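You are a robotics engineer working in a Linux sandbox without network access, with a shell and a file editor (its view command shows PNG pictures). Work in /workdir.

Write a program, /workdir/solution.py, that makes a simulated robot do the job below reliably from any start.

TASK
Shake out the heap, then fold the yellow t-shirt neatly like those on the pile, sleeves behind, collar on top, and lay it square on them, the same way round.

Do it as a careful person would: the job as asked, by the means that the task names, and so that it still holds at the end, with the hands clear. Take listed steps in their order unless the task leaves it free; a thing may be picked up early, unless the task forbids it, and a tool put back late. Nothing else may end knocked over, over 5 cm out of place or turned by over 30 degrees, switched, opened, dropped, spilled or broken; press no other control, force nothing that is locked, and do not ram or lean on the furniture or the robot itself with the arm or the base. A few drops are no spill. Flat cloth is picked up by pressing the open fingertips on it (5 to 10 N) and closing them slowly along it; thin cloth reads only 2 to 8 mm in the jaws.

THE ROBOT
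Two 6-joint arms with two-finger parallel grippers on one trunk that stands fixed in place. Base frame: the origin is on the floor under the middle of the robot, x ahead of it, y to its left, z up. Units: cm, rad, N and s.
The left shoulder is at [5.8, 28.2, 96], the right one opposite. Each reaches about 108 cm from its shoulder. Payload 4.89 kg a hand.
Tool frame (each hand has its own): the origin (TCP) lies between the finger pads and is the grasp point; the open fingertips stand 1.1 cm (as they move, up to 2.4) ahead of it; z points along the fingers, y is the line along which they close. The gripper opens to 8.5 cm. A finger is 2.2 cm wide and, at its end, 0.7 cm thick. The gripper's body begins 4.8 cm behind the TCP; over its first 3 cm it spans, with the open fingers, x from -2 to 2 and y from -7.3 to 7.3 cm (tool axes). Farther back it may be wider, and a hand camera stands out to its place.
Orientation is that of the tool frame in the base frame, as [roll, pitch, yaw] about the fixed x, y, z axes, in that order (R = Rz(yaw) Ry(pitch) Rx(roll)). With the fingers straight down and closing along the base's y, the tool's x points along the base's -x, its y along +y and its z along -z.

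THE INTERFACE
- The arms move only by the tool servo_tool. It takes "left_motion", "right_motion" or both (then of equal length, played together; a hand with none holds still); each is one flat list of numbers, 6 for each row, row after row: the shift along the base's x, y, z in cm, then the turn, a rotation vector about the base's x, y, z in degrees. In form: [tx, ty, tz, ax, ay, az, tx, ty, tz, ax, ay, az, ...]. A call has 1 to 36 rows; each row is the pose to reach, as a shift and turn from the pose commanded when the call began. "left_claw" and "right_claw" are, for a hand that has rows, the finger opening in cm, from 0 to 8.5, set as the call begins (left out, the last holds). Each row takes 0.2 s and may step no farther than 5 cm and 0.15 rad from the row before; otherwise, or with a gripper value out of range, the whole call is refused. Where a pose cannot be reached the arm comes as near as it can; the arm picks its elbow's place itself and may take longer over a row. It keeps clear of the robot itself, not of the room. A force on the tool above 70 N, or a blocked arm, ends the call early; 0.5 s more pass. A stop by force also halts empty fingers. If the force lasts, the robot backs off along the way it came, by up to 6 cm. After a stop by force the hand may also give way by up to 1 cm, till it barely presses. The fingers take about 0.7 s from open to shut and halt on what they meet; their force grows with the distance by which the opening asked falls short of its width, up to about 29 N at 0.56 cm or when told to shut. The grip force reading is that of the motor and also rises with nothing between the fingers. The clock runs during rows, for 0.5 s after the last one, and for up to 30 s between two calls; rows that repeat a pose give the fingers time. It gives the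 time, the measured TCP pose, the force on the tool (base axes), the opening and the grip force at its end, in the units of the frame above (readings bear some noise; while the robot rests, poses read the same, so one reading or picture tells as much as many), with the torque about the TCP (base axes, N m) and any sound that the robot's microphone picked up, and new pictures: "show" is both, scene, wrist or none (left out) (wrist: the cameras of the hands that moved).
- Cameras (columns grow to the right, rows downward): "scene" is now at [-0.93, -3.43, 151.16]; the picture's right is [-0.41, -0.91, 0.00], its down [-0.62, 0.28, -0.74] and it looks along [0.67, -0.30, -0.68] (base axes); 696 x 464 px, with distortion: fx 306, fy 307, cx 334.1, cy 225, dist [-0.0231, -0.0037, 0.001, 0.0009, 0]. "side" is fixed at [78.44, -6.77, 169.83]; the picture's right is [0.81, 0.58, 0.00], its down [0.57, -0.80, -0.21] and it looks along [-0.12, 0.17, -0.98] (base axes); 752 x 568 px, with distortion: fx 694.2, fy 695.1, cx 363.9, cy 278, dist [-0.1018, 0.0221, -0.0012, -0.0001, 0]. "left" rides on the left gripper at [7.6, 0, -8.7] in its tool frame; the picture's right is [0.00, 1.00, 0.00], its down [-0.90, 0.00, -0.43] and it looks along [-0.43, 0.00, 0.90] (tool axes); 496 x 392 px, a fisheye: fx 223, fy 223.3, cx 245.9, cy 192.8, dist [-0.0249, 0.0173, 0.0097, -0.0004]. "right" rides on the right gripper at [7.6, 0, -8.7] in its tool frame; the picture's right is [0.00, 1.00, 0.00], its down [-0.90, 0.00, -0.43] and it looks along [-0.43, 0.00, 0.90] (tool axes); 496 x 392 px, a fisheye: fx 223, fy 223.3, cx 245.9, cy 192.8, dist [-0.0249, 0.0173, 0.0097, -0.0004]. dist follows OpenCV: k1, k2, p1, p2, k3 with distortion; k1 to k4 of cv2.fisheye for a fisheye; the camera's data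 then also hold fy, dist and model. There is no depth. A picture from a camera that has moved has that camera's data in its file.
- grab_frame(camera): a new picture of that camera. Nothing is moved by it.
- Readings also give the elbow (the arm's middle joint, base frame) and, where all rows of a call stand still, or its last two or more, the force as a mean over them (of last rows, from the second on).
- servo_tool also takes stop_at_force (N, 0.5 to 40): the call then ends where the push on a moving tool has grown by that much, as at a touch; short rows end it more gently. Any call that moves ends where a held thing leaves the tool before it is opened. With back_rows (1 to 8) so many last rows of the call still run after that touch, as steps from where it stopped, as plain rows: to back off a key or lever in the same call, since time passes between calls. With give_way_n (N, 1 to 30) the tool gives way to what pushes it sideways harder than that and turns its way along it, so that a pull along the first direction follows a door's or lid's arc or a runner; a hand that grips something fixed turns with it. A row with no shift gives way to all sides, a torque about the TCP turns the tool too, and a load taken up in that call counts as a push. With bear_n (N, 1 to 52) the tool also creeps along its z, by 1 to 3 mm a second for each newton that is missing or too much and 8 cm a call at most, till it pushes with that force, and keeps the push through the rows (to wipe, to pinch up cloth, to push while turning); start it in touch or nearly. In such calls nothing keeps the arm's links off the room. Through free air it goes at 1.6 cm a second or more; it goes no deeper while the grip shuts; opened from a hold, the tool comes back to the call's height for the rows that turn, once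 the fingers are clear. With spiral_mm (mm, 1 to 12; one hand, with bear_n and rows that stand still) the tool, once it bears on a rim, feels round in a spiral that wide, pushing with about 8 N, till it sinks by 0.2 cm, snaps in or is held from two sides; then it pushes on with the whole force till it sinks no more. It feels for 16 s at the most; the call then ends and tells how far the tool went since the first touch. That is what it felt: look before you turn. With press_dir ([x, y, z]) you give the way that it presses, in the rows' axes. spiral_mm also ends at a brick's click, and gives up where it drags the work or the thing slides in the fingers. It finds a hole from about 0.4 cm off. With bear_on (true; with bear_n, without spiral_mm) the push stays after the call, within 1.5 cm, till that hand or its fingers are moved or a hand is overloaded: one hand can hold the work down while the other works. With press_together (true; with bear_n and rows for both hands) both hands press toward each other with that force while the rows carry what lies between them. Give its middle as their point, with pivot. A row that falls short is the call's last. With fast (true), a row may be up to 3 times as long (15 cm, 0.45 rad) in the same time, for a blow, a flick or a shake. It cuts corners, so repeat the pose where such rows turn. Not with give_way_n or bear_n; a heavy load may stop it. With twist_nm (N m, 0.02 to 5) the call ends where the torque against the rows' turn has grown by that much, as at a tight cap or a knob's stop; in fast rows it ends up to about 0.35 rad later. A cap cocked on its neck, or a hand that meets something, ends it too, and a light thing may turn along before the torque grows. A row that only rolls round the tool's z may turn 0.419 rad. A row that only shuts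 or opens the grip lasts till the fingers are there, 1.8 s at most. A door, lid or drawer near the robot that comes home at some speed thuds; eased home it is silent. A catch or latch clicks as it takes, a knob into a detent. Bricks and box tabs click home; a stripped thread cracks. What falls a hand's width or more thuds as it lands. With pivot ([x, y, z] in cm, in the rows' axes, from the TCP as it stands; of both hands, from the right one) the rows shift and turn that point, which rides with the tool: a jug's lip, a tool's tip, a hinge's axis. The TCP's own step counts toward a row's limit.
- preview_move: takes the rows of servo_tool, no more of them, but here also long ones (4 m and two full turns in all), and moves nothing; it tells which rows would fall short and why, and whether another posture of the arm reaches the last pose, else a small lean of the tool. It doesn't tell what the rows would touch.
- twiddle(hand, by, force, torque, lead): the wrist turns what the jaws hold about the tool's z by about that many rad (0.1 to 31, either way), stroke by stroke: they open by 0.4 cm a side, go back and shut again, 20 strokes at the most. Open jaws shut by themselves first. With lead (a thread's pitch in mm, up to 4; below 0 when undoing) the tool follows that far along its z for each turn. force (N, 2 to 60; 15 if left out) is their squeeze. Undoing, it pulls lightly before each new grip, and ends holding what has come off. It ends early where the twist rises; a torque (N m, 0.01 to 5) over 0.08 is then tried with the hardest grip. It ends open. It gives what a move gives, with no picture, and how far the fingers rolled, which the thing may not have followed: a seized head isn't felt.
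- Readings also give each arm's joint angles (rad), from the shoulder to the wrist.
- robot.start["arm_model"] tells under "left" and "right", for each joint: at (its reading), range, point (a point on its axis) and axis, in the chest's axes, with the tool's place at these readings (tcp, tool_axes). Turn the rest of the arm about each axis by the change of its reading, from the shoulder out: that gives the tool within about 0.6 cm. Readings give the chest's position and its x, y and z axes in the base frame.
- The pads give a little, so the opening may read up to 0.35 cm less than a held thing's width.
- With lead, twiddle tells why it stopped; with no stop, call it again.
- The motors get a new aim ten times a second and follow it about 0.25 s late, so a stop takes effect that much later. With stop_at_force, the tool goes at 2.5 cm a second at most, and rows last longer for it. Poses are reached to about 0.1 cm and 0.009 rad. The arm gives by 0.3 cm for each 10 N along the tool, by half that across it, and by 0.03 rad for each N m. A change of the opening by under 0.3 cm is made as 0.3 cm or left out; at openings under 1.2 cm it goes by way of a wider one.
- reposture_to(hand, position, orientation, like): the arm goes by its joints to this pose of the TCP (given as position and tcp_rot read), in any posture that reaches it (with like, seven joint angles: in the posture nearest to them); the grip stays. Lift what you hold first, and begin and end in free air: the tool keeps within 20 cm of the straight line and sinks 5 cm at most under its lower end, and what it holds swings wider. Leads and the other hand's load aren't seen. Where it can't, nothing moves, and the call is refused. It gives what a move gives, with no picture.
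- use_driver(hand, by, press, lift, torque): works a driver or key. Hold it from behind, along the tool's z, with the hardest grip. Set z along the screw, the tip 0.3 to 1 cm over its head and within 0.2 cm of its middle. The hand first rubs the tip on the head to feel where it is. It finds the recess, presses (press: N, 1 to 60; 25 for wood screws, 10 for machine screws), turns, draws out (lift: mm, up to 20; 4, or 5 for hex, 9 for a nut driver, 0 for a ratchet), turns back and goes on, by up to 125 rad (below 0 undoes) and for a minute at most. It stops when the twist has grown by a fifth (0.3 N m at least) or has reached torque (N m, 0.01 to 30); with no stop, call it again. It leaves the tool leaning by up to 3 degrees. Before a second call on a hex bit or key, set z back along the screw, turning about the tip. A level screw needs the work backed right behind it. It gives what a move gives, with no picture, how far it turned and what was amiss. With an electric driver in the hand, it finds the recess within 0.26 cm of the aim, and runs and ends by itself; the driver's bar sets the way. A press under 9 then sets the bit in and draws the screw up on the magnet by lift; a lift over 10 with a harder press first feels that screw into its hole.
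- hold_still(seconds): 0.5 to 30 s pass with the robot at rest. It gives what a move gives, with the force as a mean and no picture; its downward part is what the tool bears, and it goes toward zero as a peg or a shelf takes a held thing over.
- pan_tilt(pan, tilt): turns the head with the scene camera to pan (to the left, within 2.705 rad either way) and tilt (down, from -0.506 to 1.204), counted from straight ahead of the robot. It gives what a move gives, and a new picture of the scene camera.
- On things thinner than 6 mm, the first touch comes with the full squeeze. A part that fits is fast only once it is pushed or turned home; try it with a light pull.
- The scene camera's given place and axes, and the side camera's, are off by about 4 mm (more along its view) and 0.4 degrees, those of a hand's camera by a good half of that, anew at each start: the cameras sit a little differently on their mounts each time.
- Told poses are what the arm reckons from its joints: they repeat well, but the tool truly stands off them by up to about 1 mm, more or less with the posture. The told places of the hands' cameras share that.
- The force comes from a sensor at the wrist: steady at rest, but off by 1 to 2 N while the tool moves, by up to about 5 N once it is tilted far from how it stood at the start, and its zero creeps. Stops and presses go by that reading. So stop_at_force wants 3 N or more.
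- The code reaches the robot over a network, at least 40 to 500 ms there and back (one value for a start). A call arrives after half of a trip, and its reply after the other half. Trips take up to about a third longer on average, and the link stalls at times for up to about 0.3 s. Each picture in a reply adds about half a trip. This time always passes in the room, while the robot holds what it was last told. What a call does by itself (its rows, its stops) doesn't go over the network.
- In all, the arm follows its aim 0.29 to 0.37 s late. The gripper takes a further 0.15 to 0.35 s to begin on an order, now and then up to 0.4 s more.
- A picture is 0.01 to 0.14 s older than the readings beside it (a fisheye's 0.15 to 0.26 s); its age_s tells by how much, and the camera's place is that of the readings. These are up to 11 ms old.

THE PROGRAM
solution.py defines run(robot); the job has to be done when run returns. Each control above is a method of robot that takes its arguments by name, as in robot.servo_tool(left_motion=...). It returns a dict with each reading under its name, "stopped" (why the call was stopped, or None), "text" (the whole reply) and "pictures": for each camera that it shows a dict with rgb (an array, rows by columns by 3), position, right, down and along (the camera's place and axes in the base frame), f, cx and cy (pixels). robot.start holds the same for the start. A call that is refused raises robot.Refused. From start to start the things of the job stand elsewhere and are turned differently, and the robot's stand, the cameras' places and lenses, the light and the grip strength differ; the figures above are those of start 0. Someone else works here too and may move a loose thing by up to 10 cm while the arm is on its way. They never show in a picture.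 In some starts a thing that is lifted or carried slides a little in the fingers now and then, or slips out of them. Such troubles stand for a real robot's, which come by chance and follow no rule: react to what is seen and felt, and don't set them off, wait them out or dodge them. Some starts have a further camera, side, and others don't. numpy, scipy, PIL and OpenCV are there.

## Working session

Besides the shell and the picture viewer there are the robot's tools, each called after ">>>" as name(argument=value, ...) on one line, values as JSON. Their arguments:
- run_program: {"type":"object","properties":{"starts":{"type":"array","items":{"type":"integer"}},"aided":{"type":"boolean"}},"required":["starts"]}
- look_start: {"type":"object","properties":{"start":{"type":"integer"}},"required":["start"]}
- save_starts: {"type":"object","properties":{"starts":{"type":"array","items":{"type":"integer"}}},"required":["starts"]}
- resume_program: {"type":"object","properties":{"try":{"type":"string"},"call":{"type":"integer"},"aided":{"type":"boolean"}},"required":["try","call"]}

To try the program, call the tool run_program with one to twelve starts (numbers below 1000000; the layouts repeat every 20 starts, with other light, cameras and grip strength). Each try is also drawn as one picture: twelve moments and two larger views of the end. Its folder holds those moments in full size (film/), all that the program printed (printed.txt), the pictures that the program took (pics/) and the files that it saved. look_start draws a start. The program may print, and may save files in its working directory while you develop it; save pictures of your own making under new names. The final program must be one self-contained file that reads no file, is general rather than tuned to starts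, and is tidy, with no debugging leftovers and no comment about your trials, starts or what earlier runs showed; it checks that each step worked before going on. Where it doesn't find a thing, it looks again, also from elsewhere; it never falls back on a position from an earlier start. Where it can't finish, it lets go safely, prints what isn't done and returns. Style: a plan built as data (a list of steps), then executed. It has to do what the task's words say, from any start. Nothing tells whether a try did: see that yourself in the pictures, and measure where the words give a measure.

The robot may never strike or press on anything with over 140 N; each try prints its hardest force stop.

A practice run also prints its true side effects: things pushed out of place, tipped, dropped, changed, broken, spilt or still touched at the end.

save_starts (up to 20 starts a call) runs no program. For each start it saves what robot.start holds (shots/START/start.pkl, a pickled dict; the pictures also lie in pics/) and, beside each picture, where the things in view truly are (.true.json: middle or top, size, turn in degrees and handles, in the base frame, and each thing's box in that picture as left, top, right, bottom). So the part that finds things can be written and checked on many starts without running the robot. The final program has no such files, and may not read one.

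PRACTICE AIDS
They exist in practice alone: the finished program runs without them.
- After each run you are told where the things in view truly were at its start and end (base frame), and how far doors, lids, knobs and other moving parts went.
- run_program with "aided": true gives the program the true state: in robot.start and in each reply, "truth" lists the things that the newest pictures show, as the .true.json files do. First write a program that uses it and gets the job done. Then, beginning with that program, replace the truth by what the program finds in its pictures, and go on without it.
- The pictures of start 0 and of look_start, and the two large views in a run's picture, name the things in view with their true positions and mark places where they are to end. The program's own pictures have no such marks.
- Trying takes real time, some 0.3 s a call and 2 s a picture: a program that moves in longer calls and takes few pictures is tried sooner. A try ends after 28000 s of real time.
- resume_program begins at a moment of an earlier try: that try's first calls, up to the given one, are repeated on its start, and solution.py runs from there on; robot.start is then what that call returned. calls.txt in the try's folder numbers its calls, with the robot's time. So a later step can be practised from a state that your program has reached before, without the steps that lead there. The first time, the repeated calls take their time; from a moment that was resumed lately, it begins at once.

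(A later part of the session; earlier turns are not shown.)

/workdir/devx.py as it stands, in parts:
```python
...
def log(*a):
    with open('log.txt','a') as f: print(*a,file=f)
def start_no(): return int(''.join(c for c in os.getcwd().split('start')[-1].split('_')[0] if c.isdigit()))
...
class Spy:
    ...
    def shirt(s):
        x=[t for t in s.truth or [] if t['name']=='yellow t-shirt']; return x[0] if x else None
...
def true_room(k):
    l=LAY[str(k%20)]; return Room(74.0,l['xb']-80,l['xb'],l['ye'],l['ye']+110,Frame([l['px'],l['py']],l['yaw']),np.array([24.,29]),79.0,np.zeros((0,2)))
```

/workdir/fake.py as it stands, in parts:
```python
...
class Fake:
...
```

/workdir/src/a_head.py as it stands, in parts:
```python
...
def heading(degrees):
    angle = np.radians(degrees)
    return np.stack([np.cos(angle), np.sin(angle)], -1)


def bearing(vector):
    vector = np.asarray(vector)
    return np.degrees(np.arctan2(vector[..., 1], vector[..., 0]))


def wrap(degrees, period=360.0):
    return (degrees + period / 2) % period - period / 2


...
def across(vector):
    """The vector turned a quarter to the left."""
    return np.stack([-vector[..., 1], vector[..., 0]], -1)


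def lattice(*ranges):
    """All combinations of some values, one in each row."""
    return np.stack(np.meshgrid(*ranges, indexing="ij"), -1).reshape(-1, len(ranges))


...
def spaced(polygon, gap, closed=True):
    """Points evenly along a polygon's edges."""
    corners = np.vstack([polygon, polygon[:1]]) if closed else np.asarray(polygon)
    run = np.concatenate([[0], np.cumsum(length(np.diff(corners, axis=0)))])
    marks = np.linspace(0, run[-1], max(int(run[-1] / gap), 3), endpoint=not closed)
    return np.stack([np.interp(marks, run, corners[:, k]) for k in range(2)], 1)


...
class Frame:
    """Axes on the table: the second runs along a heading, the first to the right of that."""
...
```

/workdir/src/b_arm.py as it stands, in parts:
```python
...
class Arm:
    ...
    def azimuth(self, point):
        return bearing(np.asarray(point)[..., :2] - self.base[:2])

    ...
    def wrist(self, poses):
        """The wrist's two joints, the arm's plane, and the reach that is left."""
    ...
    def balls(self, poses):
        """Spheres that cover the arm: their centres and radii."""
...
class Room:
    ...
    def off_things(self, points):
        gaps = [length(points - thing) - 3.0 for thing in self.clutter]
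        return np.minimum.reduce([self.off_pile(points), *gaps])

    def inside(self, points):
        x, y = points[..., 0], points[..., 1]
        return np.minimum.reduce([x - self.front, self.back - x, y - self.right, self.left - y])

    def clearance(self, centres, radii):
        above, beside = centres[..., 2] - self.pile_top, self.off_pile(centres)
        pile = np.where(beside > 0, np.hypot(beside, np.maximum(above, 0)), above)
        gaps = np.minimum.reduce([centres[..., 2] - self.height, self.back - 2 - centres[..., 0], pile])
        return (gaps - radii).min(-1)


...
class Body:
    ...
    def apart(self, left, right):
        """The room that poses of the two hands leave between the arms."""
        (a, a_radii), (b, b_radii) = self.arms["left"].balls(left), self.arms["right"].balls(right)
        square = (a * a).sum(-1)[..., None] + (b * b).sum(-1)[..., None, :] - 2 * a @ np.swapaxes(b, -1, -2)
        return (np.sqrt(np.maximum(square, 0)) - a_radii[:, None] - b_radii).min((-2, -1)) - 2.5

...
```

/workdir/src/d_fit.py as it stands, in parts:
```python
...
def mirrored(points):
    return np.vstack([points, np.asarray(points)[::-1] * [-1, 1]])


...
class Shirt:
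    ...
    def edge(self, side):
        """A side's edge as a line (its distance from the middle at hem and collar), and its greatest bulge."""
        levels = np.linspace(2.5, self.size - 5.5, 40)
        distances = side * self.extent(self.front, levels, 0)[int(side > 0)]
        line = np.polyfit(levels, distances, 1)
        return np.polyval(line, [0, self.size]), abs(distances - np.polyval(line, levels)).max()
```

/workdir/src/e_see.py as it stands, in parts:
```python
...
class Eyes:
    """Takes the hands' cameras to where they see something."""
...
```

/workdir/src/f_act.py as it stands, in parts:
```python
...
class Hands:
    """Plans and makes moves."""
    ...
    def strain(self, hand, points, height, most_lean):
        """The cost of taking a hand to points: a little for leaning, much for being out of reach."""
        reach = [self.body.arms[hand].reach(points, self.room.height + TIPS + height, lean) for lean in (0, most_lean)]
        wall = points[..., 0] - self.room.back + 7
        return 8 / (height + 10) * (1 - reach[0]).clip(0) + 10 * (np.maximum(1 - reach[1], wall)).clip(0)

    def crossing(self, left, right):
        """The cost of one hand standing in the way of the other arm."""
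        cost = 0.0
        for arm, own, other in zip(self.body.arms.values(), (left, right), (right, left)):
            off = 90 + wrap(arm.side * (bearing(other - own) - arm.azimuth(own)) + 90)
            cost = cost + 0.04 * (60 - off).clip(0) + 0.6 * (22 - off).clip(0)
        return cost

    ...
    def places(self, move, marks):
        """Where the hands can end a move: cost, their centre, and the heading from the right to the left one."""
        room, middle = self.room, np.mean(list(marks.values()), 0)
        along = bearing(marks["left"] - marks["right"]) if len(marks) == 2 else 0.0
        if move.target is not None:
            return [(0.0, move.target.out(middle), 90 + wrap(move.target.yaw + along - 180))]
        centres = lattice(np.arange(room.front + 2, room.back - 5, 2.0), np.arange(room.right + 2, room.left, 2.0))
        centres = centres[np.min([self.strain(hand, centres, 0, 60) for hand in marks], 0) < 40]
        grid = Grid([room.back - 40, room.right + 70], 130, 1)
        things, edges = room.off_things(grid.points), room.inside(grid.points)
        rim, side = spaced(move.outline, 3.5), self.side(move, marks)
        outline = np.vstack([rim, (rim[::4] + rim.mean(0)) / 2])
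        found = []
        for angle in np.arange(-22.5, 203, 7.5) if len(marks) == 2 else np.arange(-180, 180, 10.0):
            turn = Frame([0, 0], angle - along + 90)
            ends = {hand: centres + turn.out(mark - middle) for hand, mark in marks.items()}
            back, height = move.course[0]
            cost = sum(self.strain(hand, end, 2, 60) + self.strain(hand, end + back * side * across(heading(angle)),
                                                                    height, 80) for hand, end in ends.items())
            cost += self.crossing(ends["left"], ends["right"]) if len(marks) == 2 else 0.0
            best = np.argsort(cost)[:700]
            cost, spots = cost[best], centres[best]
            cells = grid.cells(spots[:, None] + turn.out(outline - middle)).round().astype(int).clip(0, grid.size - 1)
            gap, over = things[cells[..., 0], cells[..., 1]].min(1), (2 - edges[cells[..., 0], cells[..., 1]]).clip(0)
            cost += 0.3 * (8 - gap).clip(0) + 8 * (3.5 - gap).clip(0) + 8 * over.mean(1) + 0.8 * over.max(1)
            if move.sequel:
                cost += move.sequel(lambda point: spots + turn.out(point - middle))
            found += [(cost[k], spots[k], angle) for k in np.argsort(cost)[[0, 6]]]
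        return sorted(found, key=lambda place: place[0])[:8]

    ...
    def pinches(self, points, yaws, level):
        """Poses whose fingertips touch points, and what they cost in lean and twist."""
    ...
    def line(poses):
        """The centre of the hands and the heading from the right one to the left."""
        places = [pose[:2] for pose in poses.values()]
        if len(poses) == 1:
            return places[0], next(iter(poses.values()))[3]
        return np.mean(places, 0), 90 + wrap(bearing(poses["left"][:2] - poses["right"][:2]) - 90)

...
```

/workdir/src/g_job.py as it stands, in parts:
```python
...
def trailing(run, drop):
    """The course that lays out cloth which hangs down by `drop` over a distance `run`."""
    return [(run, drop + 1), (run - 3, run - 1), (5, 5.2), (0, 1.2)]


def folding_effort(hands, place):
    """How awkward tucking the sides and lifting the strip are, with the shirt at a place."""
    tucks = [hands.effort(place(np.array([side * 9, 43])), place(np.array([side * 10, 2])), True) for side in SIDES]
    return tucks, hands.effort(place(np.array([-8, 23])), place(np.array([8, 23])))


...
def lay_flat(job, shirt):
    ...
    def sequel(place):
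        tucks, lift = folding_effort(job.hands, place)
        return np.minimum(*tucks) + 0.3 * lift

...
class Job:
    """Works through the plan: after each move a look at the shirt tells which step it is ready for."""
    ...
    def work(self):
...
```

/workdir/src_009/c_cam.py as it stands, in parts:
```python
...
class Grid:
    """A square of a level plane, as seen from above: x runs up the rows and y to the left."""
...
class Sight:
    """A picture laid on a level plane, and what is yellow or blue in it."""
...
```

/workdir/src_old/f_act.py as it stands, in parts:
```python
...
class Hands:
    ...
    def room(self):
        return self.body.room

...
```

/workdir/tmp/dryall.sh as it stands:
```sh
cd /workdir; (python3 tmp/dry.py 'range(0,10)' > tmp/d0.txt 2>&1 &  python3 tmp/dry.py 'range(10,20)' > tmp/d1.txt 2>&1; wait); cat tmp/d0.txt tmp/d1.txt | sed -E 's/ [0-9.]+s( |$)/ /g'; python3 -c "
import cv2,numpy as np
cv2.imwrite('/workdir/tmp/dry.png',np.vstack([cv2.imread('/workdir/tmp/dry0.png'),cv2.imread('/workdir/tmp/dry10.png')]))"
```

```bash
cd /workdir; cat > tmp/brk.py <<'EOF'
import os,sys
os.chdir('/workdir/tmp'); exec(open('/workdir/devx.py').read())
sys.path.insert(0,'/workdir'); from fake import Fake
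k=int(sys.argv[1])
f=Fake(k); job=Job(f); b=job.body; room=b.room=job.room=true_room(k); room.left=room.right+145; room.height=73.6; self=H=Hands(b,job.eyes)
marks={'right':np.array([15.8,1.7]),'left':np.array([-15.8,1.7])}
outline = mirrored([(17.6, 0), (17.6, 26), (22, 34), (14, 44), (6, 48)])
class M: pass
move=M(); move.outline=outline; move.course=trailing(39,45)
middle = np.mean(list(marks.values()), 0); along=bearing(marks["left"] - marks["right"])
centres = lattice(np.arange(room.front + 2, room.back - 5, 2.0), np.arange(room.right + 2, room.left, 2.0))
grid = Grid([room.back - 40, room.right + 70], 130, 1)
things, edges = room.off_things(grid.points), room.inside(grid.points)
rim, side = spaced(move.outline, 3.5), self.side(move, marks)
outline = np.vstack([rim, (rim[::4] + rim.mean(0)) / 2])
for angle in np.arange(-22.5, 203, 7.5):
    turn = Frame([0, 0], angle - along + 90)
    ends = {hand: centres + turn.out(mark - middle) for hand, mark in marks.items()}
    back, height = move.course[0]
    c1=sum(self.strain(hand, end, 2, 60)  for hand, end in ends.items()); c2=sum(self.strain(hand, end + back * side * across(heading(angle)),height, 80) for hand, end in ends.items())
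    c3=self.crossing(ends["left"], ends["right"]); spots=centres
    cells = grid.cells(spots[:, None] + turn.out(outline - middle)).round().astype(int).clip(0, grid.size - 1)
    gap, over = things[cells[..., 0], cells[..., 1]].min(1), (2 - edges[cells[..., 0], cells[..., 1]]).clip(0)
    c4= 0.3 * (8 - gap).clip(0) + 8 * (3.5 - gap).clip(0); c5= 8 * over.mean(1) + 0.8 * over.max(1)
    tucks, lift = folding_effort(H, lambda point: spots + turn.out(point - middle)); c6=np.minimum(*tucks); c7=.3*lift
    c=c1+c2+c3+c4+c5+c6+c7; i=c.argmin(); print(angle,spots[i].round(),np.round([c[i],c1[i],c2[i],c3[i],c4[i],c5[i],c6[i],c7[i]],1),'rank',((c1+c2+c3)<(c1+c2+c3)[i]).sum())
EOF
python3 tmp/brk.py 14; python3 tmp/brk.py 5 | sort -k5 -t'[' -n | head -20
```

```text
-22.5 [80. 17.] [96.3  2.1  3.7 17.8 48.  22.   0.   2.7] rank 203
-15.0 [80. 23.] [83.7  3.9  3.8 16.  48.   9.9  0.   2.1] rank 293
-7.5 [80. 29.] [70.8  9.   3.8 14.4 41.   0.9  0.   1.6] rank 437
0.0 [78. 29.] [61.4  0.2  4.1 10.4 46.3  0.   0.   0.4] rank 350
7.5 [74. 35.] [77.1  0.8  3.6  8.8 63.5  0.   0.   0.4] rank 391
15.0 [70. 47.] [86.3  5.2  6.8 10.4 63.5  0.   0.   0.5] rank 582
22.5 [40. 37.] [80.2  0.   0.   2.3 76.8  0.9  0.   0.2] rank 118
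30.0 [62. 57.] [77.7  6.9  5.8  8.3 54.8  0.   0.   2. ] rank 640
37.5 [58. 57.] [72.7  5.   4.   5.2 54.8  0.   1.8  1.9] rank 581
45.0 [34. 73.] [56.5 10.9  2.2 17.2 15.5  4.   3.2  3.4] rank 719
52.5 [34. 73.] [40.2  9.4  2.9 13.7  1.1  1.9  7.3  3.9] rank 691
60.0 [32. 71.] [36.8  7.3  3.2 10.5  1.   1.9  9.4  3.6] rank 649
67.5 [50. 59.] [51.9  2.8  6.3  1.   1.1  0.  33.9  6.7] rank 543
75.0 [44. 57.] [40.8  0.1  5.5  0.8  4.2  0.  27.1  3. ] rank 494
82.5 [28. 61.] [36.   0.   4.   1.3  1.2  0.  26.7  2.8] rank 442
90.0 [26. 57.] [28.1  0.   4.2  1.1  1.2  0.  19.4  2.3] rank 385
97.5 [24. 53.] [28.9  0.   4.3  0.9  1.2  5.9 14.7  2. ] rank 319
105.0 [ 52. -17.] [52.7  0.   4.3  0.   1.3 45.   2.1  0. ] rank 231
112.5 [ 52. -15.] [64.3  0.   3.8  0.  29.7 30.1  0.7  0. ] rank 193
120.0 [ 52. -17.] [65.3  0.   3.2  0.  31.2 30.5  0.4  0. ] rank 160
127.5 [ 54. -15.] [71.1  0.   3.3  0.  47.6 19.9  0.2  0. ] rank 156
135.0 [ 56. -15.] [77.5  0.   3.7  0.  56.3 17.5  0.   0. ] rank 166
142.5 [ 58. -17.] [77.3  0.   3.8  0.3 55.2 18.   0.   0. ] rank 186
150.0 [ 62. -17.] [72.7  0.   6.1  0.6 51.5 14.5  0.   0. ] rank 186
157.5 [38. -1.] [81.   0.   3.   0.  75.1  3.   0.   0. ] rank 44
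165.0 [42.  1.] [86.4  0.   3.6  0.3 82.5  0.   0.   0. ] rank 50
172.5 [44. -7.] [83.1  0.   4.6  0.8 77.7  0.   0.   0. ] rank 84
180.0 [50. -7.] [96.6  0.   3.2  1.2 92.1  0.   0.   0.1] rank 20
187.5 [52. -7.] [98.   0.  10.6  1.4 85.7  0.   0.   0.2] rank 80
195.0 [56. -5.] [100.5   0.   11.6   4.4  84.2   0.    0.    0.3] rank 88
202.5 [60. -3.] [106.7   0.    5.2   8.5  92.5   0.    0.    0.4] rank 29
-15.0 [79. 18.] [57.5  4.3  4.2 13.9 14.2 19.4  0.   1.5] rank 278
-22.5 [79. 16.] [72.4  2.2  3.8 17.2 24.7 22.   0.   2.5] rank 196
-7.5 [79. 26.] [41.1  7.2  4.  13.1 11.7  3.9  0.   1.1] rank 402
0.0 [77. 28.] [42.2  0.   4.1  9.8 27.9  0.   0.   0.4] rank 333
105.0 [ 51. -18.] [52.8  0.   4.2  0.   1.3 45.   2.3  0. ] rank 241
112.5 [ 49. -18.] [56.2  0.   3.2  0.  15.3 37.2  0.6  0. ] rank 174
120.0 [ 51. -18.] [57.5  0.   3.1  0.  23.5 30.5  0.4  0. ] rank 164
127.5 [ 53. -18.] [57.6  0.   3.1  0.  29.5 24.9  0.1  0. ] rank 155
135.0 [ 55. -18.] [65.4  0.   3.4  0.1 40.  21.9  0.   0. ] rank 169
142.5 [ 57. -18.] [63.2  0.   3.7  0.4 41.1 18.   0.   0. ] rank 197
15.0 [69. 52.] [64.3  7.7  7.  12.5 35.7  0.   0.   1.4] rank 642
150.0 [ 61. -18.] [52.8  0.   5.9  0.7 31.8 14.5  0.   0. ] rank 199
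157.5 [ 65. -18.] [57.3  0.   9.6  1.  35.1 11.5  0.   0.1] rank 175
165.0 [ 67. -18.] [72.7  0.   9.   1.2 53.9  8.4  0.   0.2] rank 138
172.5 [ 69. -18.] [88.7  0.   4.8  1.5 76.2  6.   0.   0.3] rank 101
180.0 [ 73. -18.] [94.3  0.  11.4  5.3 72.7  4.5  0.   0.3] rank 105
187.5 [ 77. -18.] [97.9  0.3 12.3  9.7 69.3  5.9  0.   0.4] rank 109
195.0 [ 79. -16.] [109.1   4.8   5.2  13.2  79.8   4.9   0.    1.3] rank 117
202.5 [ 61. -16.] [114.1   0.    2.1  14.3  89.2   7.6   0.    1. ] rank 68
22.5 [65. 54.] [63.2  6.7  8.8 10.  36.3  0.   0.   1.4] rank 661
```

```bash
cd /workdir; cat > tmp/t1.py <<'EOF'
import os,sys
os.chdir('/workdir/tmp'); exec(open('/workdir/devx.py').read())
sys.path.insert(0,'/workdir'); from fake import Fake
k=14
f=Fake(k); job=Job(f); b=job.body; room=b.room=job.room=true_room(k); room.left=room.right+145; room.height=73.6; self=H=Hands(b,job.eyes)
for pts in ({'left':np.array([25.,44]),'right':np.array([66.,50])},{'left':np.array([28.,46]),'right':np.array([69.,46])},{'left':np.array([31.,44]),'right':np.array([72.,44])},{'right':np.array([31.,44]),'left':np.array([72.,44])}):
  a=bearing(pts['left']-pts['right'])
  print(pts,[H.strain(h,p,0,48).round(1) for h,p in pts.items()])
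  for fl in itertools.product((0,180),repeat=2):
    yaws={h:b.arms[h].azimuth(pts[h])+wrap(a+f-b.arms[h].azimuth(pts[h])) for h,f in zip(HANDS,fl)}
    p,c=H.pinches(pts,yaws,0.0); print('  ',round(c,1),{h:q.round().tolist() for h,q in p.items()},b.apart(p['left'],p['right']).round(1),[b.arms[h].wrist(q)[3].round(1) for h,q in p.items()],[room.clearance(*b.arms[h].balls(q)).round(1) for h,q in p.items()])
print([a.base for a in b.arms.values()])
EOF
python3 tmp/t1.py
```

```text
{'left': array([25., 44.]), 'right': array([66., 50.])} [np.float64(101.7), np.float64(67.0)]
   181.3 {'left': [26.0, 44.0, 76.0, -157.0, -18.0, -8.0], 'right': [65.0, 50.0, 76.0, 218.0, 20.0, 16.0]} 10.8 [np.float64(-0.2), np.float64(-8.7)] [np.float64(2.5), np.float64(2.5)]
   81.4 {'left': [26.0, 44.0, 76.0, -157.0, -18.0, -8.0], 'right': [65.0, 49.0, 76.0, 46.0, 31.0, 32.0]} 11.2 [np.float64(-0.2), np.float64(-3.6)] [np.float64(2.5), np.float64(0.9)]
   179.5 {'left': [26.0, 44.0, 76.0, 8.0, -20.0, -3.0], 'right': [65.0, 50.0, 76.0, 218.0, 20.0, 16.0]} 9.1 [np.float64(2.3), np.float64(-8.7)] [np.float64(2.5), np.float64(2.5)]
   79.6 {'left': [26.0, 44.0, 76.0, 8.0, -20.0, -3.0], 'right': [65.0, 49.0, 76.0, 46.0, 31.0, 32.0]} 9.5 [np.float64(2.3), np.float64(-3.6)] [np.float64(2.5), np.float64(0.9)]
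{'left': array([28., 46.]), 'right': array([69., 46.])} [np.float64(66.5), np.float64(49.6)]
   239.0 {'left': [28.0, 46.0, 76.0, 172.0, -15.0, 2.0], 'right': [68.0, 46.0, 76.0, 218.0, 20.0, 15.0]} 11.6 [np.float64(2.8), np.float64(-6.9)] [np.float64(2.6), np.float64(2.5)]
   56.9 {'left': [28.0, 46.0, 76.0, 172.0, -15.0, 2.0], 'right': [68.0, 45.0, 76.0, 45.0, 32.0, 32.0]} 11.0 [np.float64(2.8), np.float64(-1.8)] [np.float64(2.6), np.float64(0.9)]
   238.1 {'left': [28.0, 46.0, 76.0, -0.0, -15.0, 0.0], 'right': [68.0, 46.0, 76.0, 218.0, 20.0, 15.0]} 12.9 [np.float64(3.0), np.float64(-6.9)] [np.float64(2.6), np.float64(2.5)]
   56.0 {'left': [28.0, 46.0, 76.0, -0.0, -15.0, 0.0], 'right': [68.0, 45.0, 76.0, 45.0, 32.0, 32.0]} 13.6 [np.float64(3.0), np.float64(-1.8)] [np.float64(2.6), np.float64(0.9)]
{'left': array([31., 44.]), 'right': array([72., 44.])} [np.float64(37.2), np.float64(51.6)]
   251.2 {'left': [31.0, 44.0, 76.0, 165.0, -10.0, 3.0], 'right': [71.0, 44.0, 76.0, 217.0, 20.0, 15.0]} 10.9 [np.float64(3.1), np.float64(-7.0)] [np.float64(2.6), np.float64(2.5)]
   57.9 {'left': [31.0, 44.0, 76.0, 165.0, -10.0, 3.0], 'right': [71.0, 43.0, 76.0, 45.0, 32.0, 32.0]} 10.3 [np.float64(3.1), np.float64(-1.9)] [np.float64(2.6), np.float64(-0.1)]
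   249.4 {'left': [31.0, 44.0, 76.0, -0.0, -10.0, 0.0], 'right': [71.0, 44.0, 76.0, 217.0, 20.0, 15.0]} 13.6 [np.float64(3.5), np.float64(-7.0)] [np.float64(2.6), np.float64(2.5)]
   56.1 {'left': [31.0, 44.0, 76.0, -0.0, -10.0, 0.0], 'right': [71.0, 43.0, 76.0, 45.0, 32.0, 32.0]} 14.9 [np.float64(3.5), np.float64(-1.9)] [np.float64(2.6), np.float64(-0.1)]
{'right': array([31., 44.]), 'left': array([72., 44.])} [np.float64(0.0), np.float64(0.0)]
   17.3 {'left': [72.0, 44.0, 76.0, -0.0, 10.0, -0.0], 'right': [31.0, 44.0, 76.0, -8.0, -15.0, 2.0]} 0.6 [np.float64(20.0), np.float64(0.9)] [np.float64(2.6), np.float64(2.6)]
   17.3 {'left': [72.0, 44.0, 76.0, -0.0, 10.0, -0.0], 'right': [31.0, 44.0, 76.0, 172.0, -15.0, 2.0]} 0.6 [np.float64(20.0), np.float64(0.9)] [np.float64(2.6), np.float64(2.6)]
   26.7 {'left': [72.0, 44.0, 76.0, 165.0, 5.0, -1.0], 'right': [31.0, 44.0, 76.0, -8.0, -15.0, 2.0]} 0.4 [np.float64(13.1), np.float64(0.9)] [np.float64(2.6), np.float64(2.6)]
   26.7 {'left': [72.0, 44.0, 76.0, 165.0, 5.0, -1.0], 'right': [31.0, 44.0, 76.0, 172.0, -15.0, 2.0]} 0.4 [np.float64(13.1), np.float64(0.9)] [np.float64(2.6), np.float64(2.6)]
[array([ 6.02, 42.01, 96.  ]), array([  6.02, -41.99,  96.  ])]
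```

```bash
cd /workdir; python3 - <<'EOF'
p='src/f_act.py'; s=open(p).read()
s=s.replace("wall = points[..., 0] - self.room.back + 7","wall = points[..., 0] - self.room.back + 5.5")
s=s.replace("cost += 0.3 * (8 - gap).clip(0) + 8 * (3.5 - gap).clip(0) + 8 * over.mean(1) + 0.8 * over.max(1)",
"cost += np.interp(gap, [-20, 0.5, 3.5, 8], [200, 12, 1.5, 0]) + 8 * over.mean(1) + 0.8 * over.max(1)")
open(p,'w').write(s)
p='src/g_job.py'; s=open(p).read()
s=s.replace("mirrored([(17.6, 0), (17.6, 26), (22, 34), (14, 44), (6, 48)])","mirrored([(17.6, 0), (17.6, 26), (20, 34), (14, 44), (6, 48)])")
open(p,'w').write(s)
EOF
bash tmp/dryall.sh
```

```text
0 190 A 15>10+ [0/0] L30/0 m2.6 | B 90>75+ [0/0 0/0] L24/0 m0.9 | Ch 75>68- [0/0 0/0] L54/30 m1.0 | D 158>98- [0/0 52/45] L60/0 m0.8 | E 95>95+ [0/0 0/0] L0/0 m2.2 | F 6>91- [0/10 0/25] L25/24 m0.1 
1 191 A 17>20+ [0/0] L24/0 m1.4 | B 100>75+ [0/0 0/0] L24/0 m1.0 | Ch 75>60- [0/0 0/0] L42/24 m0.9 | D 150>98- [0/0 29/35] L48/0 m0.9 | E 95>95+ [0/0 0/0] L0/0 m2.0 | F 6>93- [0/0 0/25] L25/18 m0.2 
2 184 A 0>0+ [0/0] L12/0 m1.1 | B 79>82+ [0/0 0/0] L18/0 m1.6 | Ch 82>52- [0/0 0/0] L36/0 m0.5 | D 143>98- [0/0 22/30] L36/0 m0.9 | E 95>95+ [0/0 0/0] L0/0 m2.6 | F 6>88- [0/0 0/25] L25/18 m0.1 
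3 187 A 7>10+ [0/0] L24/0 m1.1 | B 90>75+ [0/0 0/0] L24/0 m0.9 | Ch 75>68- [0/0 0/0] L54/6 m0.9 | D 158>98- [0/0 52/44] L60/0 m0.9 | E 95>95+ [0/0 0/0] L0/0 m2.6 | F 6>103- [15/5 0/25] L25/24 m0.1 
4 190 A 33>30+ [0/0] L30/0 m2.3 | B 109>98+ [0/0 0/0] L24/0 m0.8 | Ch 97>60- [0/0 0/0] L24/6 m0.4 | D 151>105- [0/0 0/0] L36/0 m0.8 | E 103>103+ [0/0 0/0] L0/0 m2.6 | F 14>88- [0/5 0/14] L18/18 m0.2 
5 186 A 12>10+ [0/0] L12/0 m1.0 | B 90>75+ [0/0 0/0] L24/6 m0.7 | Ch 75>60- [0/0 0/0] L54/12 m1.0 | D 150>90- [0/0 52/44] L48/0 m0.6 | E 88>88+ [0/0 0/0] L0/0 m2.6 | F -1>82- [7/10 0/14] L24/18 m0.2 
6 186 A 13>10+ [0/0] L30/0 m1.7 | B 90>75+ [0/0 0/0] L24/6 m1.9 | Ch 75>60- [0/0 0/0] L36/6 m0.5 | D 151>98- [0/0 22/30] L54/0 m0.8 | E 95>95+ [0/0 7/20] L20/6 m1.6 | F 6>85- [15/5 0/25] L30/24 m0.2 
7 189 A 6>10+ [0/0] L24/0 m1.5 | B 90>90+ [0/0 0/0] L6/0 m0.9 | Ch 90>52- [0/0 0/0] L30/12 m0.5 | D 144>105- [0/0 0/0] L48/0 m0.9 | E 103>103+ [0/0 0/0] L0/0 m1.2 | F 14>92- [0/0 0/25] L25/18 m0.2 
8 185 A 11>10+ [0/0] L18/0 m1.0 | B 90>75+ [0/0 0/0] L24/6 m0.5 | Ch 75>8- [0/5 0/0] L78/24 m0.4 | D 99>98- [0/0 0/0] L48/0 m1.0 | E 95>95+ [0/0 0/0] L0/0 m1.3 | F 6>83- [7/10 0/15] L24/18 m0.4 
9 189 A -10>10+ [0/0] L18/0 m1.2 | B 90>90+ [0/0 0/0] L24/12 m0.5 | Ch 90>0- [0/0 0/25] L78/18 m-0.2 | D 89>90+ [0/0 0/5] L24/6 m1.1 | E 92>92- [0/0 0/0] L6/0 m1.8 | F 1>99- [7/0 0/30] L30/18 m0.0 
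10 186 A 3>0+ [0/0] L24/0 m1.1 | B 79>90+ [0/0 0/0] L30/24 m0.8 | Ch 90>8- [0/0 0/0] L72/36 m0.4 | D 99>98- [0/0 0/0] L60/0 m1.0 | E 95>95+ [0/0 7/20] L20/6 m0.9 | F 6>90- [7/10 0/15] L24/18 m0.2 
11 190 A 22>20+ [0/0] L30/0 m1.7 | B 100>98+ [0/0 0/0] L24/0 m1.3 | Ch 97>52- [0/0 0/0] L30/18 m1.1 | D 144>98- [0/0 0/5] L36/0 m0.8 | E 95>95+ [0/0 0/0] L0/0 m2.6 | F 6>91- [0/0 0/25] L25/18 m0.1 
12 188 A 0>0+ [0/0] L36/0 m0.9 | B 79>75+ [0/0 0/0] L12/0 m2.4 | Ch 75>52- [0/0 0/0] L30/0 m0.9 | D 144>112- [0/0 0/5] L54/0 m1.0 | E 110>110+ [0/0 0/10] L10/6 m1.4 | F 21>92- [0/0 0/35] L35/24 m0.1 
13 180 A -7>-10+ [0/0] L18/0 m1.0 | B 69>75+ [0/0 0/0] L24/18 m0.1 | Ch 75>105- [0/0 0/0] L72/0 m1.2 | D 16>30+ [0/0 0/0] L24/0 m0.3 | E 27>27- [0/0 0/0] L0/0 m2.6 | F 118>76- [0/0 7/35] L60/54 m0.5 
14 188 A 29>10+ [0/0] L12/0 m1.0 | B 90>75+ [0/0 0/0] L24/6 m0.5 | Ch 75>68- [0/5 0/0] L54/36 m0.7 | D 157>90- [0/0 82/45] L54/0 m0.6 | E 88>88+ [0/0 0/0] L0/0 m2.6 | F -1>87- [7/10 0/15] L24/18 m0.1 
15 183 A 3>10+ [0/0] L12/0 m0.8 | B 90>90+ [0/0 0/0] L24/24 m0.0 | Ch 90>-8- [0/0 0/0] L60/12 m0.3 | D 81>90+ [0/0 0/0] L12/0 m1.8 | E 92>92- [0/0 0/0] L0/0 m1.9 | F 1>80- [7/10 0/15] L24/18 m0.1 
16 189 A 34>10+ [0/0] L18/0 m1.7 | B 90>98+ [0/0 0/0] L30/30 m0.5 | Ch 97>8- [0/0 0/15] L78/36 m0.3 | D 99>98- [0/0 0/0] L60/0 m0.9 | E 95>95+ [0/0 7/20] L20/6 m1.0 | F 6>92- [7/5 0/20] L24/18 m0.4 
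17 185 A -10>0+ [0/0] L12/0 m2.2 | B 79>82+ [0/0 0/0] L18/0 m1.1 | Ch 82>52- [0/0 0/5] L36/0 m0.5 | D 143>90- [0/0 22/25] L36/0 m0.8 | E 88>88+ [0/0 0/0] L0/0 m2.6 | F -1>89- [7/5 0/20] L24/18 m0.1 
18 176 A -0>10+ [0/0] L24/0 m1.3 | B 90>90+ [0/0 0/0] L24/24 m0.9 | Ch 90>105- [0/0 0/0] L60/0 m0.8 | D 14>75- [0/0 0/0] L30/0 m1.1 | E 77>77+ [0/0 0/0] L0/0 m2.6 | F 164>87- [0/14 52/20] L36/6 m0.3 
19 193 A 26>30+ [0/0] L18/0 m1.4 | B 109>82+ [0/0 0/0] L24/0 m1.7 | Ch 82>52- [0/0 0/0] L30/18 m0.7 | D 144>82- [0/0 0/5] L24/0 m0.5 | E 80>80+ [0/0 0/0] L0/0 m2.6 | F -9>75- [0/10 0/25] L25/24 m0.1 
```

View /workdir/tmp/dry.png

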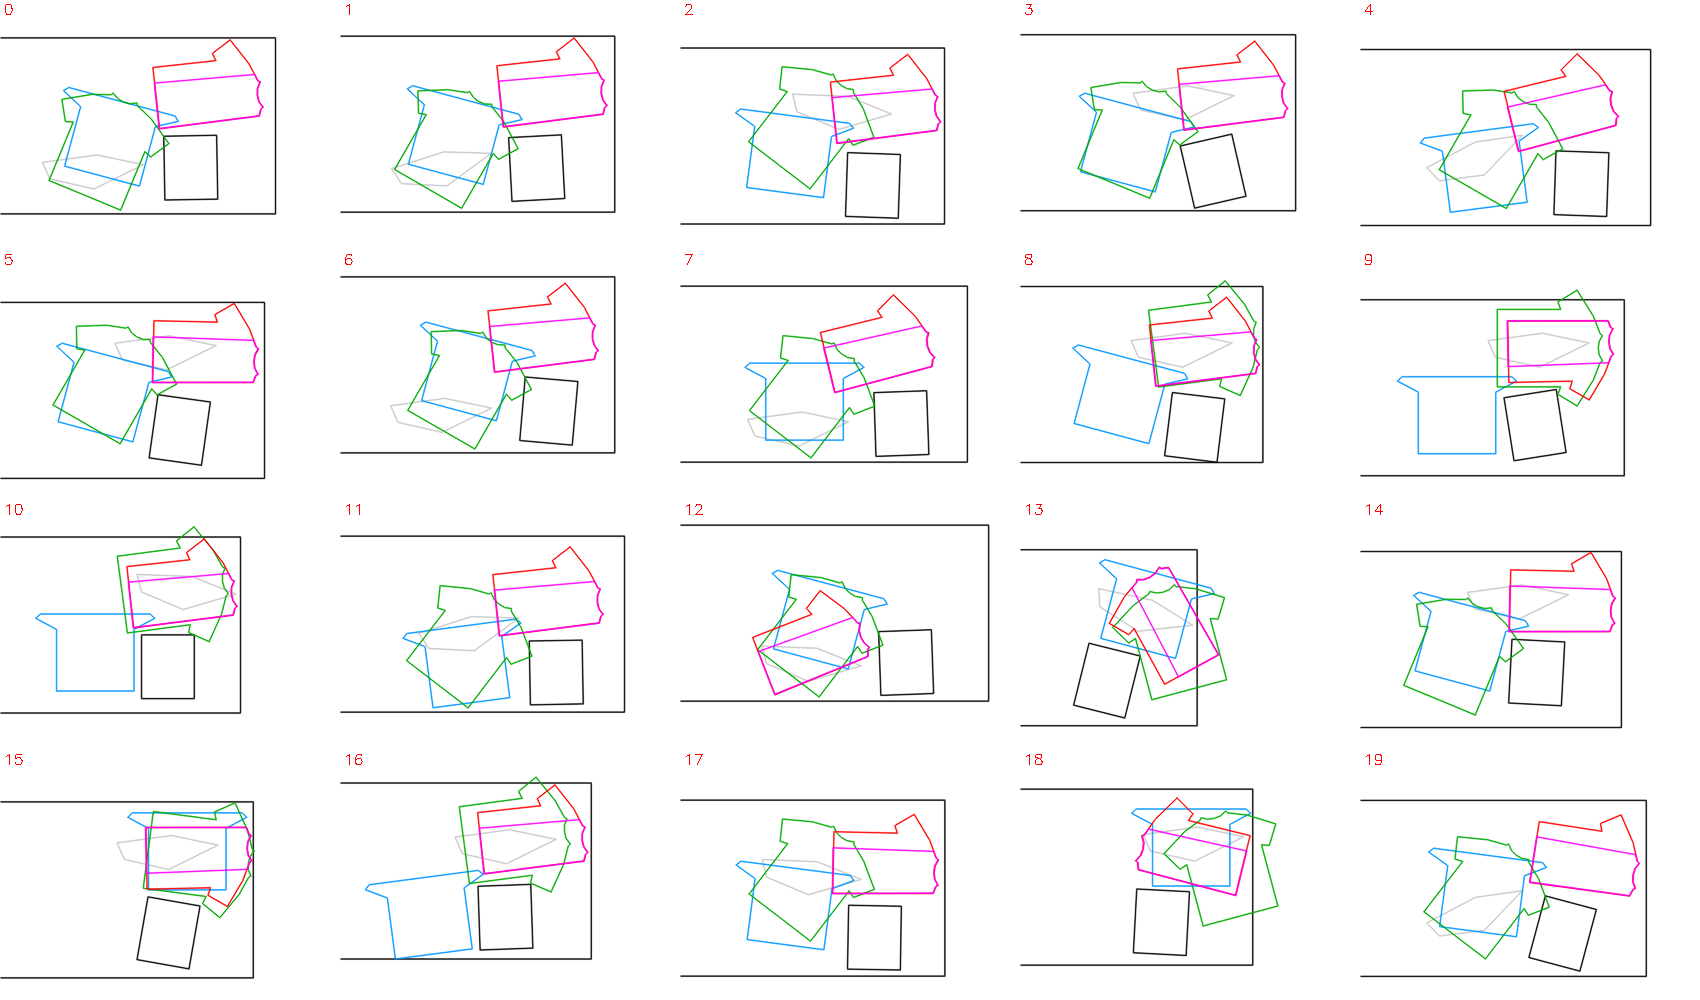

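```bash
cd /workdir; python3 - <<'EOF'
p='src/f_act.py'; s=open(p).read()
s=s.replace('cost += self.crossing(ends["left"], ends["right"]) if','cost += 0.5 * self.crossing(ends["left"], ends["right"]) if')
open(p,'w').write(s)
p='src/g_job.py'; s=open(p).read()
s=s.replace("return np.minimum(*tucks) + 0.3 * lift","return 1.5 * np.minimum(*tucks) + 0.2 * lift")
open(p,'w').write(s)
EOF
cat > devrun.py <<'EOF'
CAP=330
REDO=False
class Stop(Exception): pass
def run(robot):
    spy=Spy(robot); k=start_no(); cnt=[0]
    def save(kind,sight):
        cnt[0]+=1; n='%02d_%s'%(cnt[0],kind); im=sight.image.clip(0,255).astype(np.uint8)[...,::-1].copy(); im[~sight.seen]//=2
        pickle.dump(dict(picture=sight.picture,truth=spy.truth,corner=sight.grid.corner,size=sight.grid.size,scale=sight.grid.scale,height=sight.height,room=vars(job.room)|{'board':vars(job.room.board)},call=spy.n),open(n+'.pkl','wb'))
        cv2.putText(im,'%d %s #%d'%(k,n,spy.n),(3,14),0,.45,(255,255,255),1)
        return n,im
    def px(g,P): return tuple(int(v) for v in g.cells(np.asarray(P,float))[::-1])
    _choose=Job.choose
    def choose(self,shirt):
        if shirt:
            n,im=save('look',shirt.sight); g=shirt.grid
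            log(f'LOOK {n} area {shirt.area:.0f} print {shirt.print} yaw {shirt.print_yaw} size {shirt.size:.1f} skirt {shirt.skirt_miss:.2f}',*([[np.round(x,1).tolist() for x in shirt.edge(s)] for s in SIDES] if shirt.front else []))
            if shirt.front: cv2.line(im,px(g,shirt.front.out([0,0])),px(g,shirt.front.out([0,shirt.size])),(0,160,0),1,cv2.LINE_AA)
            cv2.imwrite(n+'.png',im)
        else: log('LOOK none')
        if spy.q['t']>CAP: raise Stop()
        r=_choose(self,shirt); number,move,way=r
        log('STEP','ABCDEF'[number],'pts',move.points.round(1).tolist(),'marks',np.round(move.marks,1).tolist(),'pinch',{h:p.round().tolist() for h,p in way.pinches.items()},'centre',way.centre.round(),'angle',round(way.angle),'side',way.side,'span',round(way.span,1))
        if shirt:
            for p in move.points: cv2.circle(im,px(g,p),3,(255,0,0),1,cv2.LINE_AA)
            cv2.putText(im,'ABCDEF'[number],(3,34),0,.7,(255,255,255),2); cv2.imwrite(n+'.png',im)
        return r
    Job.choose=choose
    _pic=Eyes.picture; last=[None]
    def pic(self,hand): last[0]=_pic(self,hand); return last[0]
    Eyes.picture=pic
    _vp=Eyes.view_pile
    def vp(self,rise):
        r=_vp(self,rise); room=self.body.room
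        s=Sight(Grid(room.board.origin,24,8),last[0],room.pile_top+rise); n,im=save('pile',s)
        for t,c in ((r,(0,0,255)),(job.model,(0,160,0))):
            if t: cv2.polylines(im,[np.array([px(s.grid,p) for p in room.board.out((t.low+t.high)/2+box(t.high-t.low))])],True,c,1,cv2.LINE_AA)
        cv2.imwrite(n+'.png',im)
        log('PILE',rise,'low',r.low.round(1),'high',r.high.round(1),'fill',round(r.fill,2),'mark',r.mark if r.mark is None else r.mark.round(1),'board',room.board.origin.round(1),round(room.board.yaw,1),room.board_size.round(1),'top',round(room.pile_top,1),round(room.height,1)); return r
    Eyes.view_pile=vp
    _lw=Job.lies_well
    def lw(self):
        r=_lw(self); log('LIES',r)
        if not r and not REDO: raise Stop()
        return r
    Job.lies_well=lw
    _rec=Job.recover
    def rec(self):
        log('RECOVER',sys.exc_info()[1]); return _rec(self)
    Job.recover=rec
    job=Job(spy)
    try:
        r=job.work(); log('RESULT',r); print('RESULT',r)
    except Stop: log('CAPPED'); print('CAPPED')
    except Exception as e:
        log(traceback.format_exc()); print('ERR',repr(e))
    log('END t',spy.q['t'],[t for t in spy.truth or [] if 'shirt' in t['name']])
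EOF
cat > solution.py <<'EOF'
exec(open('/workdir/devx.py').read())
exec(open('/workdir/devrun.py').read())
EOF
bash tmp/dryall.sh; cat fake.py | head -60
```

```text
0 190 A 15>10+ [0/0] L30/0 m2.6 | B 90>75+ [0/0 0/0] L24/0 m0.9 | Ch 75>68- [0/0 0/0] L54/30 m1.0 | D 158>98- [0/0 52/45] L60/0 m0.8 | E 95>95+ [0/0 0/0] L0/0 m2.2 | F 6>91- [0/10 0/25] L25/24 m0.1 
1 191 A 17>20+ [0/0] L24/0 m1.4 | B 100>75+ [0/0 0/0] L24/0 m1.0 | Ch 75>52- [0/0 0/0] L42/30 m0.5 | D 143>98- [0/0 30/25] L48/0 m0.8 | E 95>95+ [0/0 0/0] L0/0 m2.0 | F 6>93- [0/0 0/24] L25/18 m0.2 
2 187 A 0>0+ [0/0] L12/0 m1.1 | B 79>82+ [0/0 0/0] L18/0 m1.6 | Ch 82>8- [0/0 0/0] L72/6 m0.5 | D 96>90+ [0/0 0/10] L30/0 m1.0 | E 92>92- [0/0 0/0] L0/0 m1.3 | F 1>88- [7/5 0/20] L24/18 m0.2 
3 187 A 7>10+ [0/0] L24/0 m1.1 | B 90>75+ [0/0 0/0] L24/0 m0.9 | Ch 75>22- [0/0 0/0] L66/12 m0.8 | D 114>98- [0/0 0/0] L42/0 m1.4 | E 95>95+ [0/0 0/0] L0/0 m2.6 | F 6>103- [15/5 0/25] L25/24 m0.1 
4 190 A 33>30+ [0/0] L30/0 m2.3 | B 109>98+ [0/0 0/0] L24/0 m0.8 | Ch 97>60- [0/0 0/0] L24/6 m0.4 | D 151>105- [0/0 0/0] L36/0 m0.8 | E 103>103+ [0/0 0/0] L0/0 m2.6 | F 14>88- [0/5 0/14] L18/18 m0.2 
5 185 A 12>10+ [0/0] L12/0 m1.0 | B 90>75+ [0/0 0/0] L24/6 m0.7 | Ch 75>0- [0/0 0/0] L78/12 m-0.2 | D 89>90+ [0/0 0/0] L18/0 m1.4 | E 92>92- [0/0 0/0] L0/0 m1.3 | F 1>82- [7/0 0/30] L30/18 m0.1 
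6 189 A 13>10+ [0/0] L30/0 m1.7 | B 90>75+ [0/0 0/0] L24/6 m1.9 | Ch 75>52- [0/0 0/0] L30/18 m0.6 | D 144>98- [0/0 15/15] L54/0 m0.8 | E 95>95+ [0/0 7/20] L20/6 m1.5 | F 6>85- [0/0 0/25] L25/18 m-0.3 
7 189 A 6>10+ [0/0] L24/0 m1.5 | B 90>90+ [0/0 0/0] L6/0 m0.9 | Ch 90>52- [0/0 0/0] L30/12 m0.5 | D 144>105- [0/0 0/0] L48/0 m0.9 | E 103>103+ [0/0 0/0] L0/0 m1.2 | F 14>92- [0/0 0/25] L25/18 m0.2 
8 184 A 11>10+ [0/0] L18/0 m1.0 | B 90>75+ [0/0 0/0] L24/6 m0.5 | Ch 75>0- [0/5 0/0] L72/30 m0.2 | D 91>98- [0/0 0/0] L48/0 m1.0 | E 95>95+ [0/0 0/0] L0/0 m1.2 | F 6>83- [7/10 0/15] L24/18 m0.3 
9 189 A -10>10+ [0/0] L18/0 m1.2 | B 90>98+ [0/0 0/0] L24/18 m0.5 | Ch 97>0- [0/0 0/10] L78/18 m-0.5 | D 89>90+ [0/0 0/5] L24/6 m1.1 | E 92>92- [0/0 0/0] L6/0 m1.8 | F 1>99- [7/0 0/30] L30/18 m0.0 
10 186 A 3>0+ [0/0] L24/0 m1.1 | B 79>90+ [0/0 0/0] L30/24 m0.8 | Ch 90>8- [0/0 0/0] L72/36 m0.4 | D 99>98- [0/0 0/0] L60/0 m1.0 | E 95>95+ [0/0 7/20] L20/6 m0.9 | F 6>90- [7/10 0/15] L24/18 m0.2 
11 190 A 22>20+ [0/0] L30/0 m1.7 | B 100>98+ [0/0 0/0] L24/0 m1.3 | Ch 97>52- [0/0 0/0] L30/18 m1.1 | D 144>98- [0/0 0/5] L36/0 m0.8 | E 95>95+ [0/0 0/0] L0/0 m2.6 | F 6>91- [0/0 0/25] L25/18 m0.1 
12 188 A 0>0+ [0/0] L36/0 m0.9 | B 79>75+ [0/0 0/0] L12/0 m2.4 | Ch 75>45- [0/0 0/0] L30/6 m0.8 | D 136>112- [0/0 0/0] L54/0 m1.2 | E 110>110+ [0/0 0/10] L10/6 m1.5 | F 21>92- [14/0 0/30] L30/18 m-0.1 
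13 180 A -7>-10+ [0/0] L18/0 m1.0 | B 69>75+ [0/0 0/0] L24/18 m0.1 | Ch 75>105- [0/0 0/0] L72/0 m1.2 | D 16>30+ [0/0 0/0] L24/0 m0.3 | E 27>27- [0/0 0/0] L0/0 m2.6 | F 118>76- [0/0 7/35] L60/54 m0.5 
14 185 A 29>10+ [0/0] L12/0 m1.0 | B 90>68+ [0/0 0/0] L24/0 m0.8 | Ch 67>0- [0/9 0/0] L72/18 m0.1 | D 89>90+ [0/0 0/0] L24/6 m0.0 | E 92>92- [0/0 0/0] L6/0 m1.3 | F 1>87- [45/0 0/30] L30/12 m-0.0 
15 183 A 3>10+ [0/0] L12/0 m0.8 | B 90>90+ [0/0 0/0] L24/24 m0.0 | Ch 90>-8- [0/0 0/0] L60/18 m0.9 | D 81>90+ [0/0 0/0] L12/0 m1.2 | E 92>92- [0/0 0/0] L0/0 m1.9 | F 1>80- [7/10 0/15] L24/18 m0.1 
16 189 A 34>10+ [0/0] L18/0 m1.7 | B 90>98+ [0/0 0/0] L30/30 m0.5 | Ch 97>8- [0/0 0/15] L78/36 m0.3 | D 99>98- [0/0 0/0] L60/0 m0.9 | E 95>95+ [0/0 7/20] L20/6 m1.0 | F 6>92- [7/5 0/20] L24/18 m0.4 
17 187 A -10>0+ [0/0] L12/0 m2.2 | B 79>82+ [0/0 0/0] L18/0 m1.1 | Ch 82>8- [0/0 0/5] L72/0 m0.5 | D 96>90+ [0/0 0/0] L24/0 m0.9 | E 92>92- [0/0 0/0] L0/0 m2.3 | F 1>89- [7/5 0/20] L24/18 m0.1 
18 183 A -0>10+ [0/0] L24/0 m1.3 | B 90>90+ [0/0 0/0] L24/24 m0.9 | Ch 90>0- [0/0 0/0] L72/54 m-0.2 | D 91>98- [0/0 0/0] L66/0 m1.2 | E 95>95+ [0/0 7/25] L25/12 m0.8 | F 6>87- [7/0 0/30] L30/18 m0.4 
19 193 A 26>30+ [0/0] L18/0 m1.4 | B 109>82+ [0/0 0/0] L24/0 m1.7 | Ch 82>52- [0/0 0/0] L30/24 m1.2 | D 144>82- [0/0 0/0] L24/0 m1.0 | E 80>80+ [0/0 0/0] L0/0 m2.6 | F -9>75- [0/10 0/25] L25/24 m0.1 
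# kinematic stand-in for the robot, to check that the code runs
import pickle,json,numpy as np,sys,os
from scipy.spatial.transform import Rotation as Rot
class Fake:
    class Refused(Exception): pass
    def __init__(s,k):
        s.start=pickle.load(open(f'/workdir/shots/{k%20}/start.pkl','rb')); s.start['truth']=json.load(open(f'/workdir/shots/{k%20}/pics/000_side.true.json'))['things']; s.s=dict(s.start)
    def servo_tool(s,**kw):
        d=dict(s.s); n=0
        for h in ('left','right'):
            if h+'_motion' in kw:
                m=np.array(kw[h+'_motion']).reshape(-1,6); n=len(m); f=3 if kw.get('fast') else 1
                mm=np.vstack([np.zeros(6),m]); R=Rot.from_rotvec(mm[:,3:],degrees=True)
                assert n<=36 and np.linalg.norm(np.diff(mm[:,:3],axis=0),axis=1).max()<=5*f and (R[1:]*R[:-1].inv()).magnitude().max()<=0.15*f,(h,m.round(1))
                if 'stop_at_force' in kw: m=m[:max(1,2*n//3)]
                d[h+'_position']=list(np.array(d[h+'_position'])+m[-1,:3]); d[h+'_tcp_rot']=list((Rot.from_rotvec(m[-1,3:],degrees=True)*Rot.from_euler('xyz',d[h+'_tcp_rot'])).as_euler('xyz'))
            if h+'_claw' in kw: d[h+'_width']=max(kw[h+'_claw'],0.4)
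        d['t']=round(d['t']+n*.2+.8,1); d['text']='t: 0'; d['stopped']='force' if 'stop_at_force' in kw else None; s.s=d; return d
    def __getattr__(s,n): return lambda **kw: s.s
```

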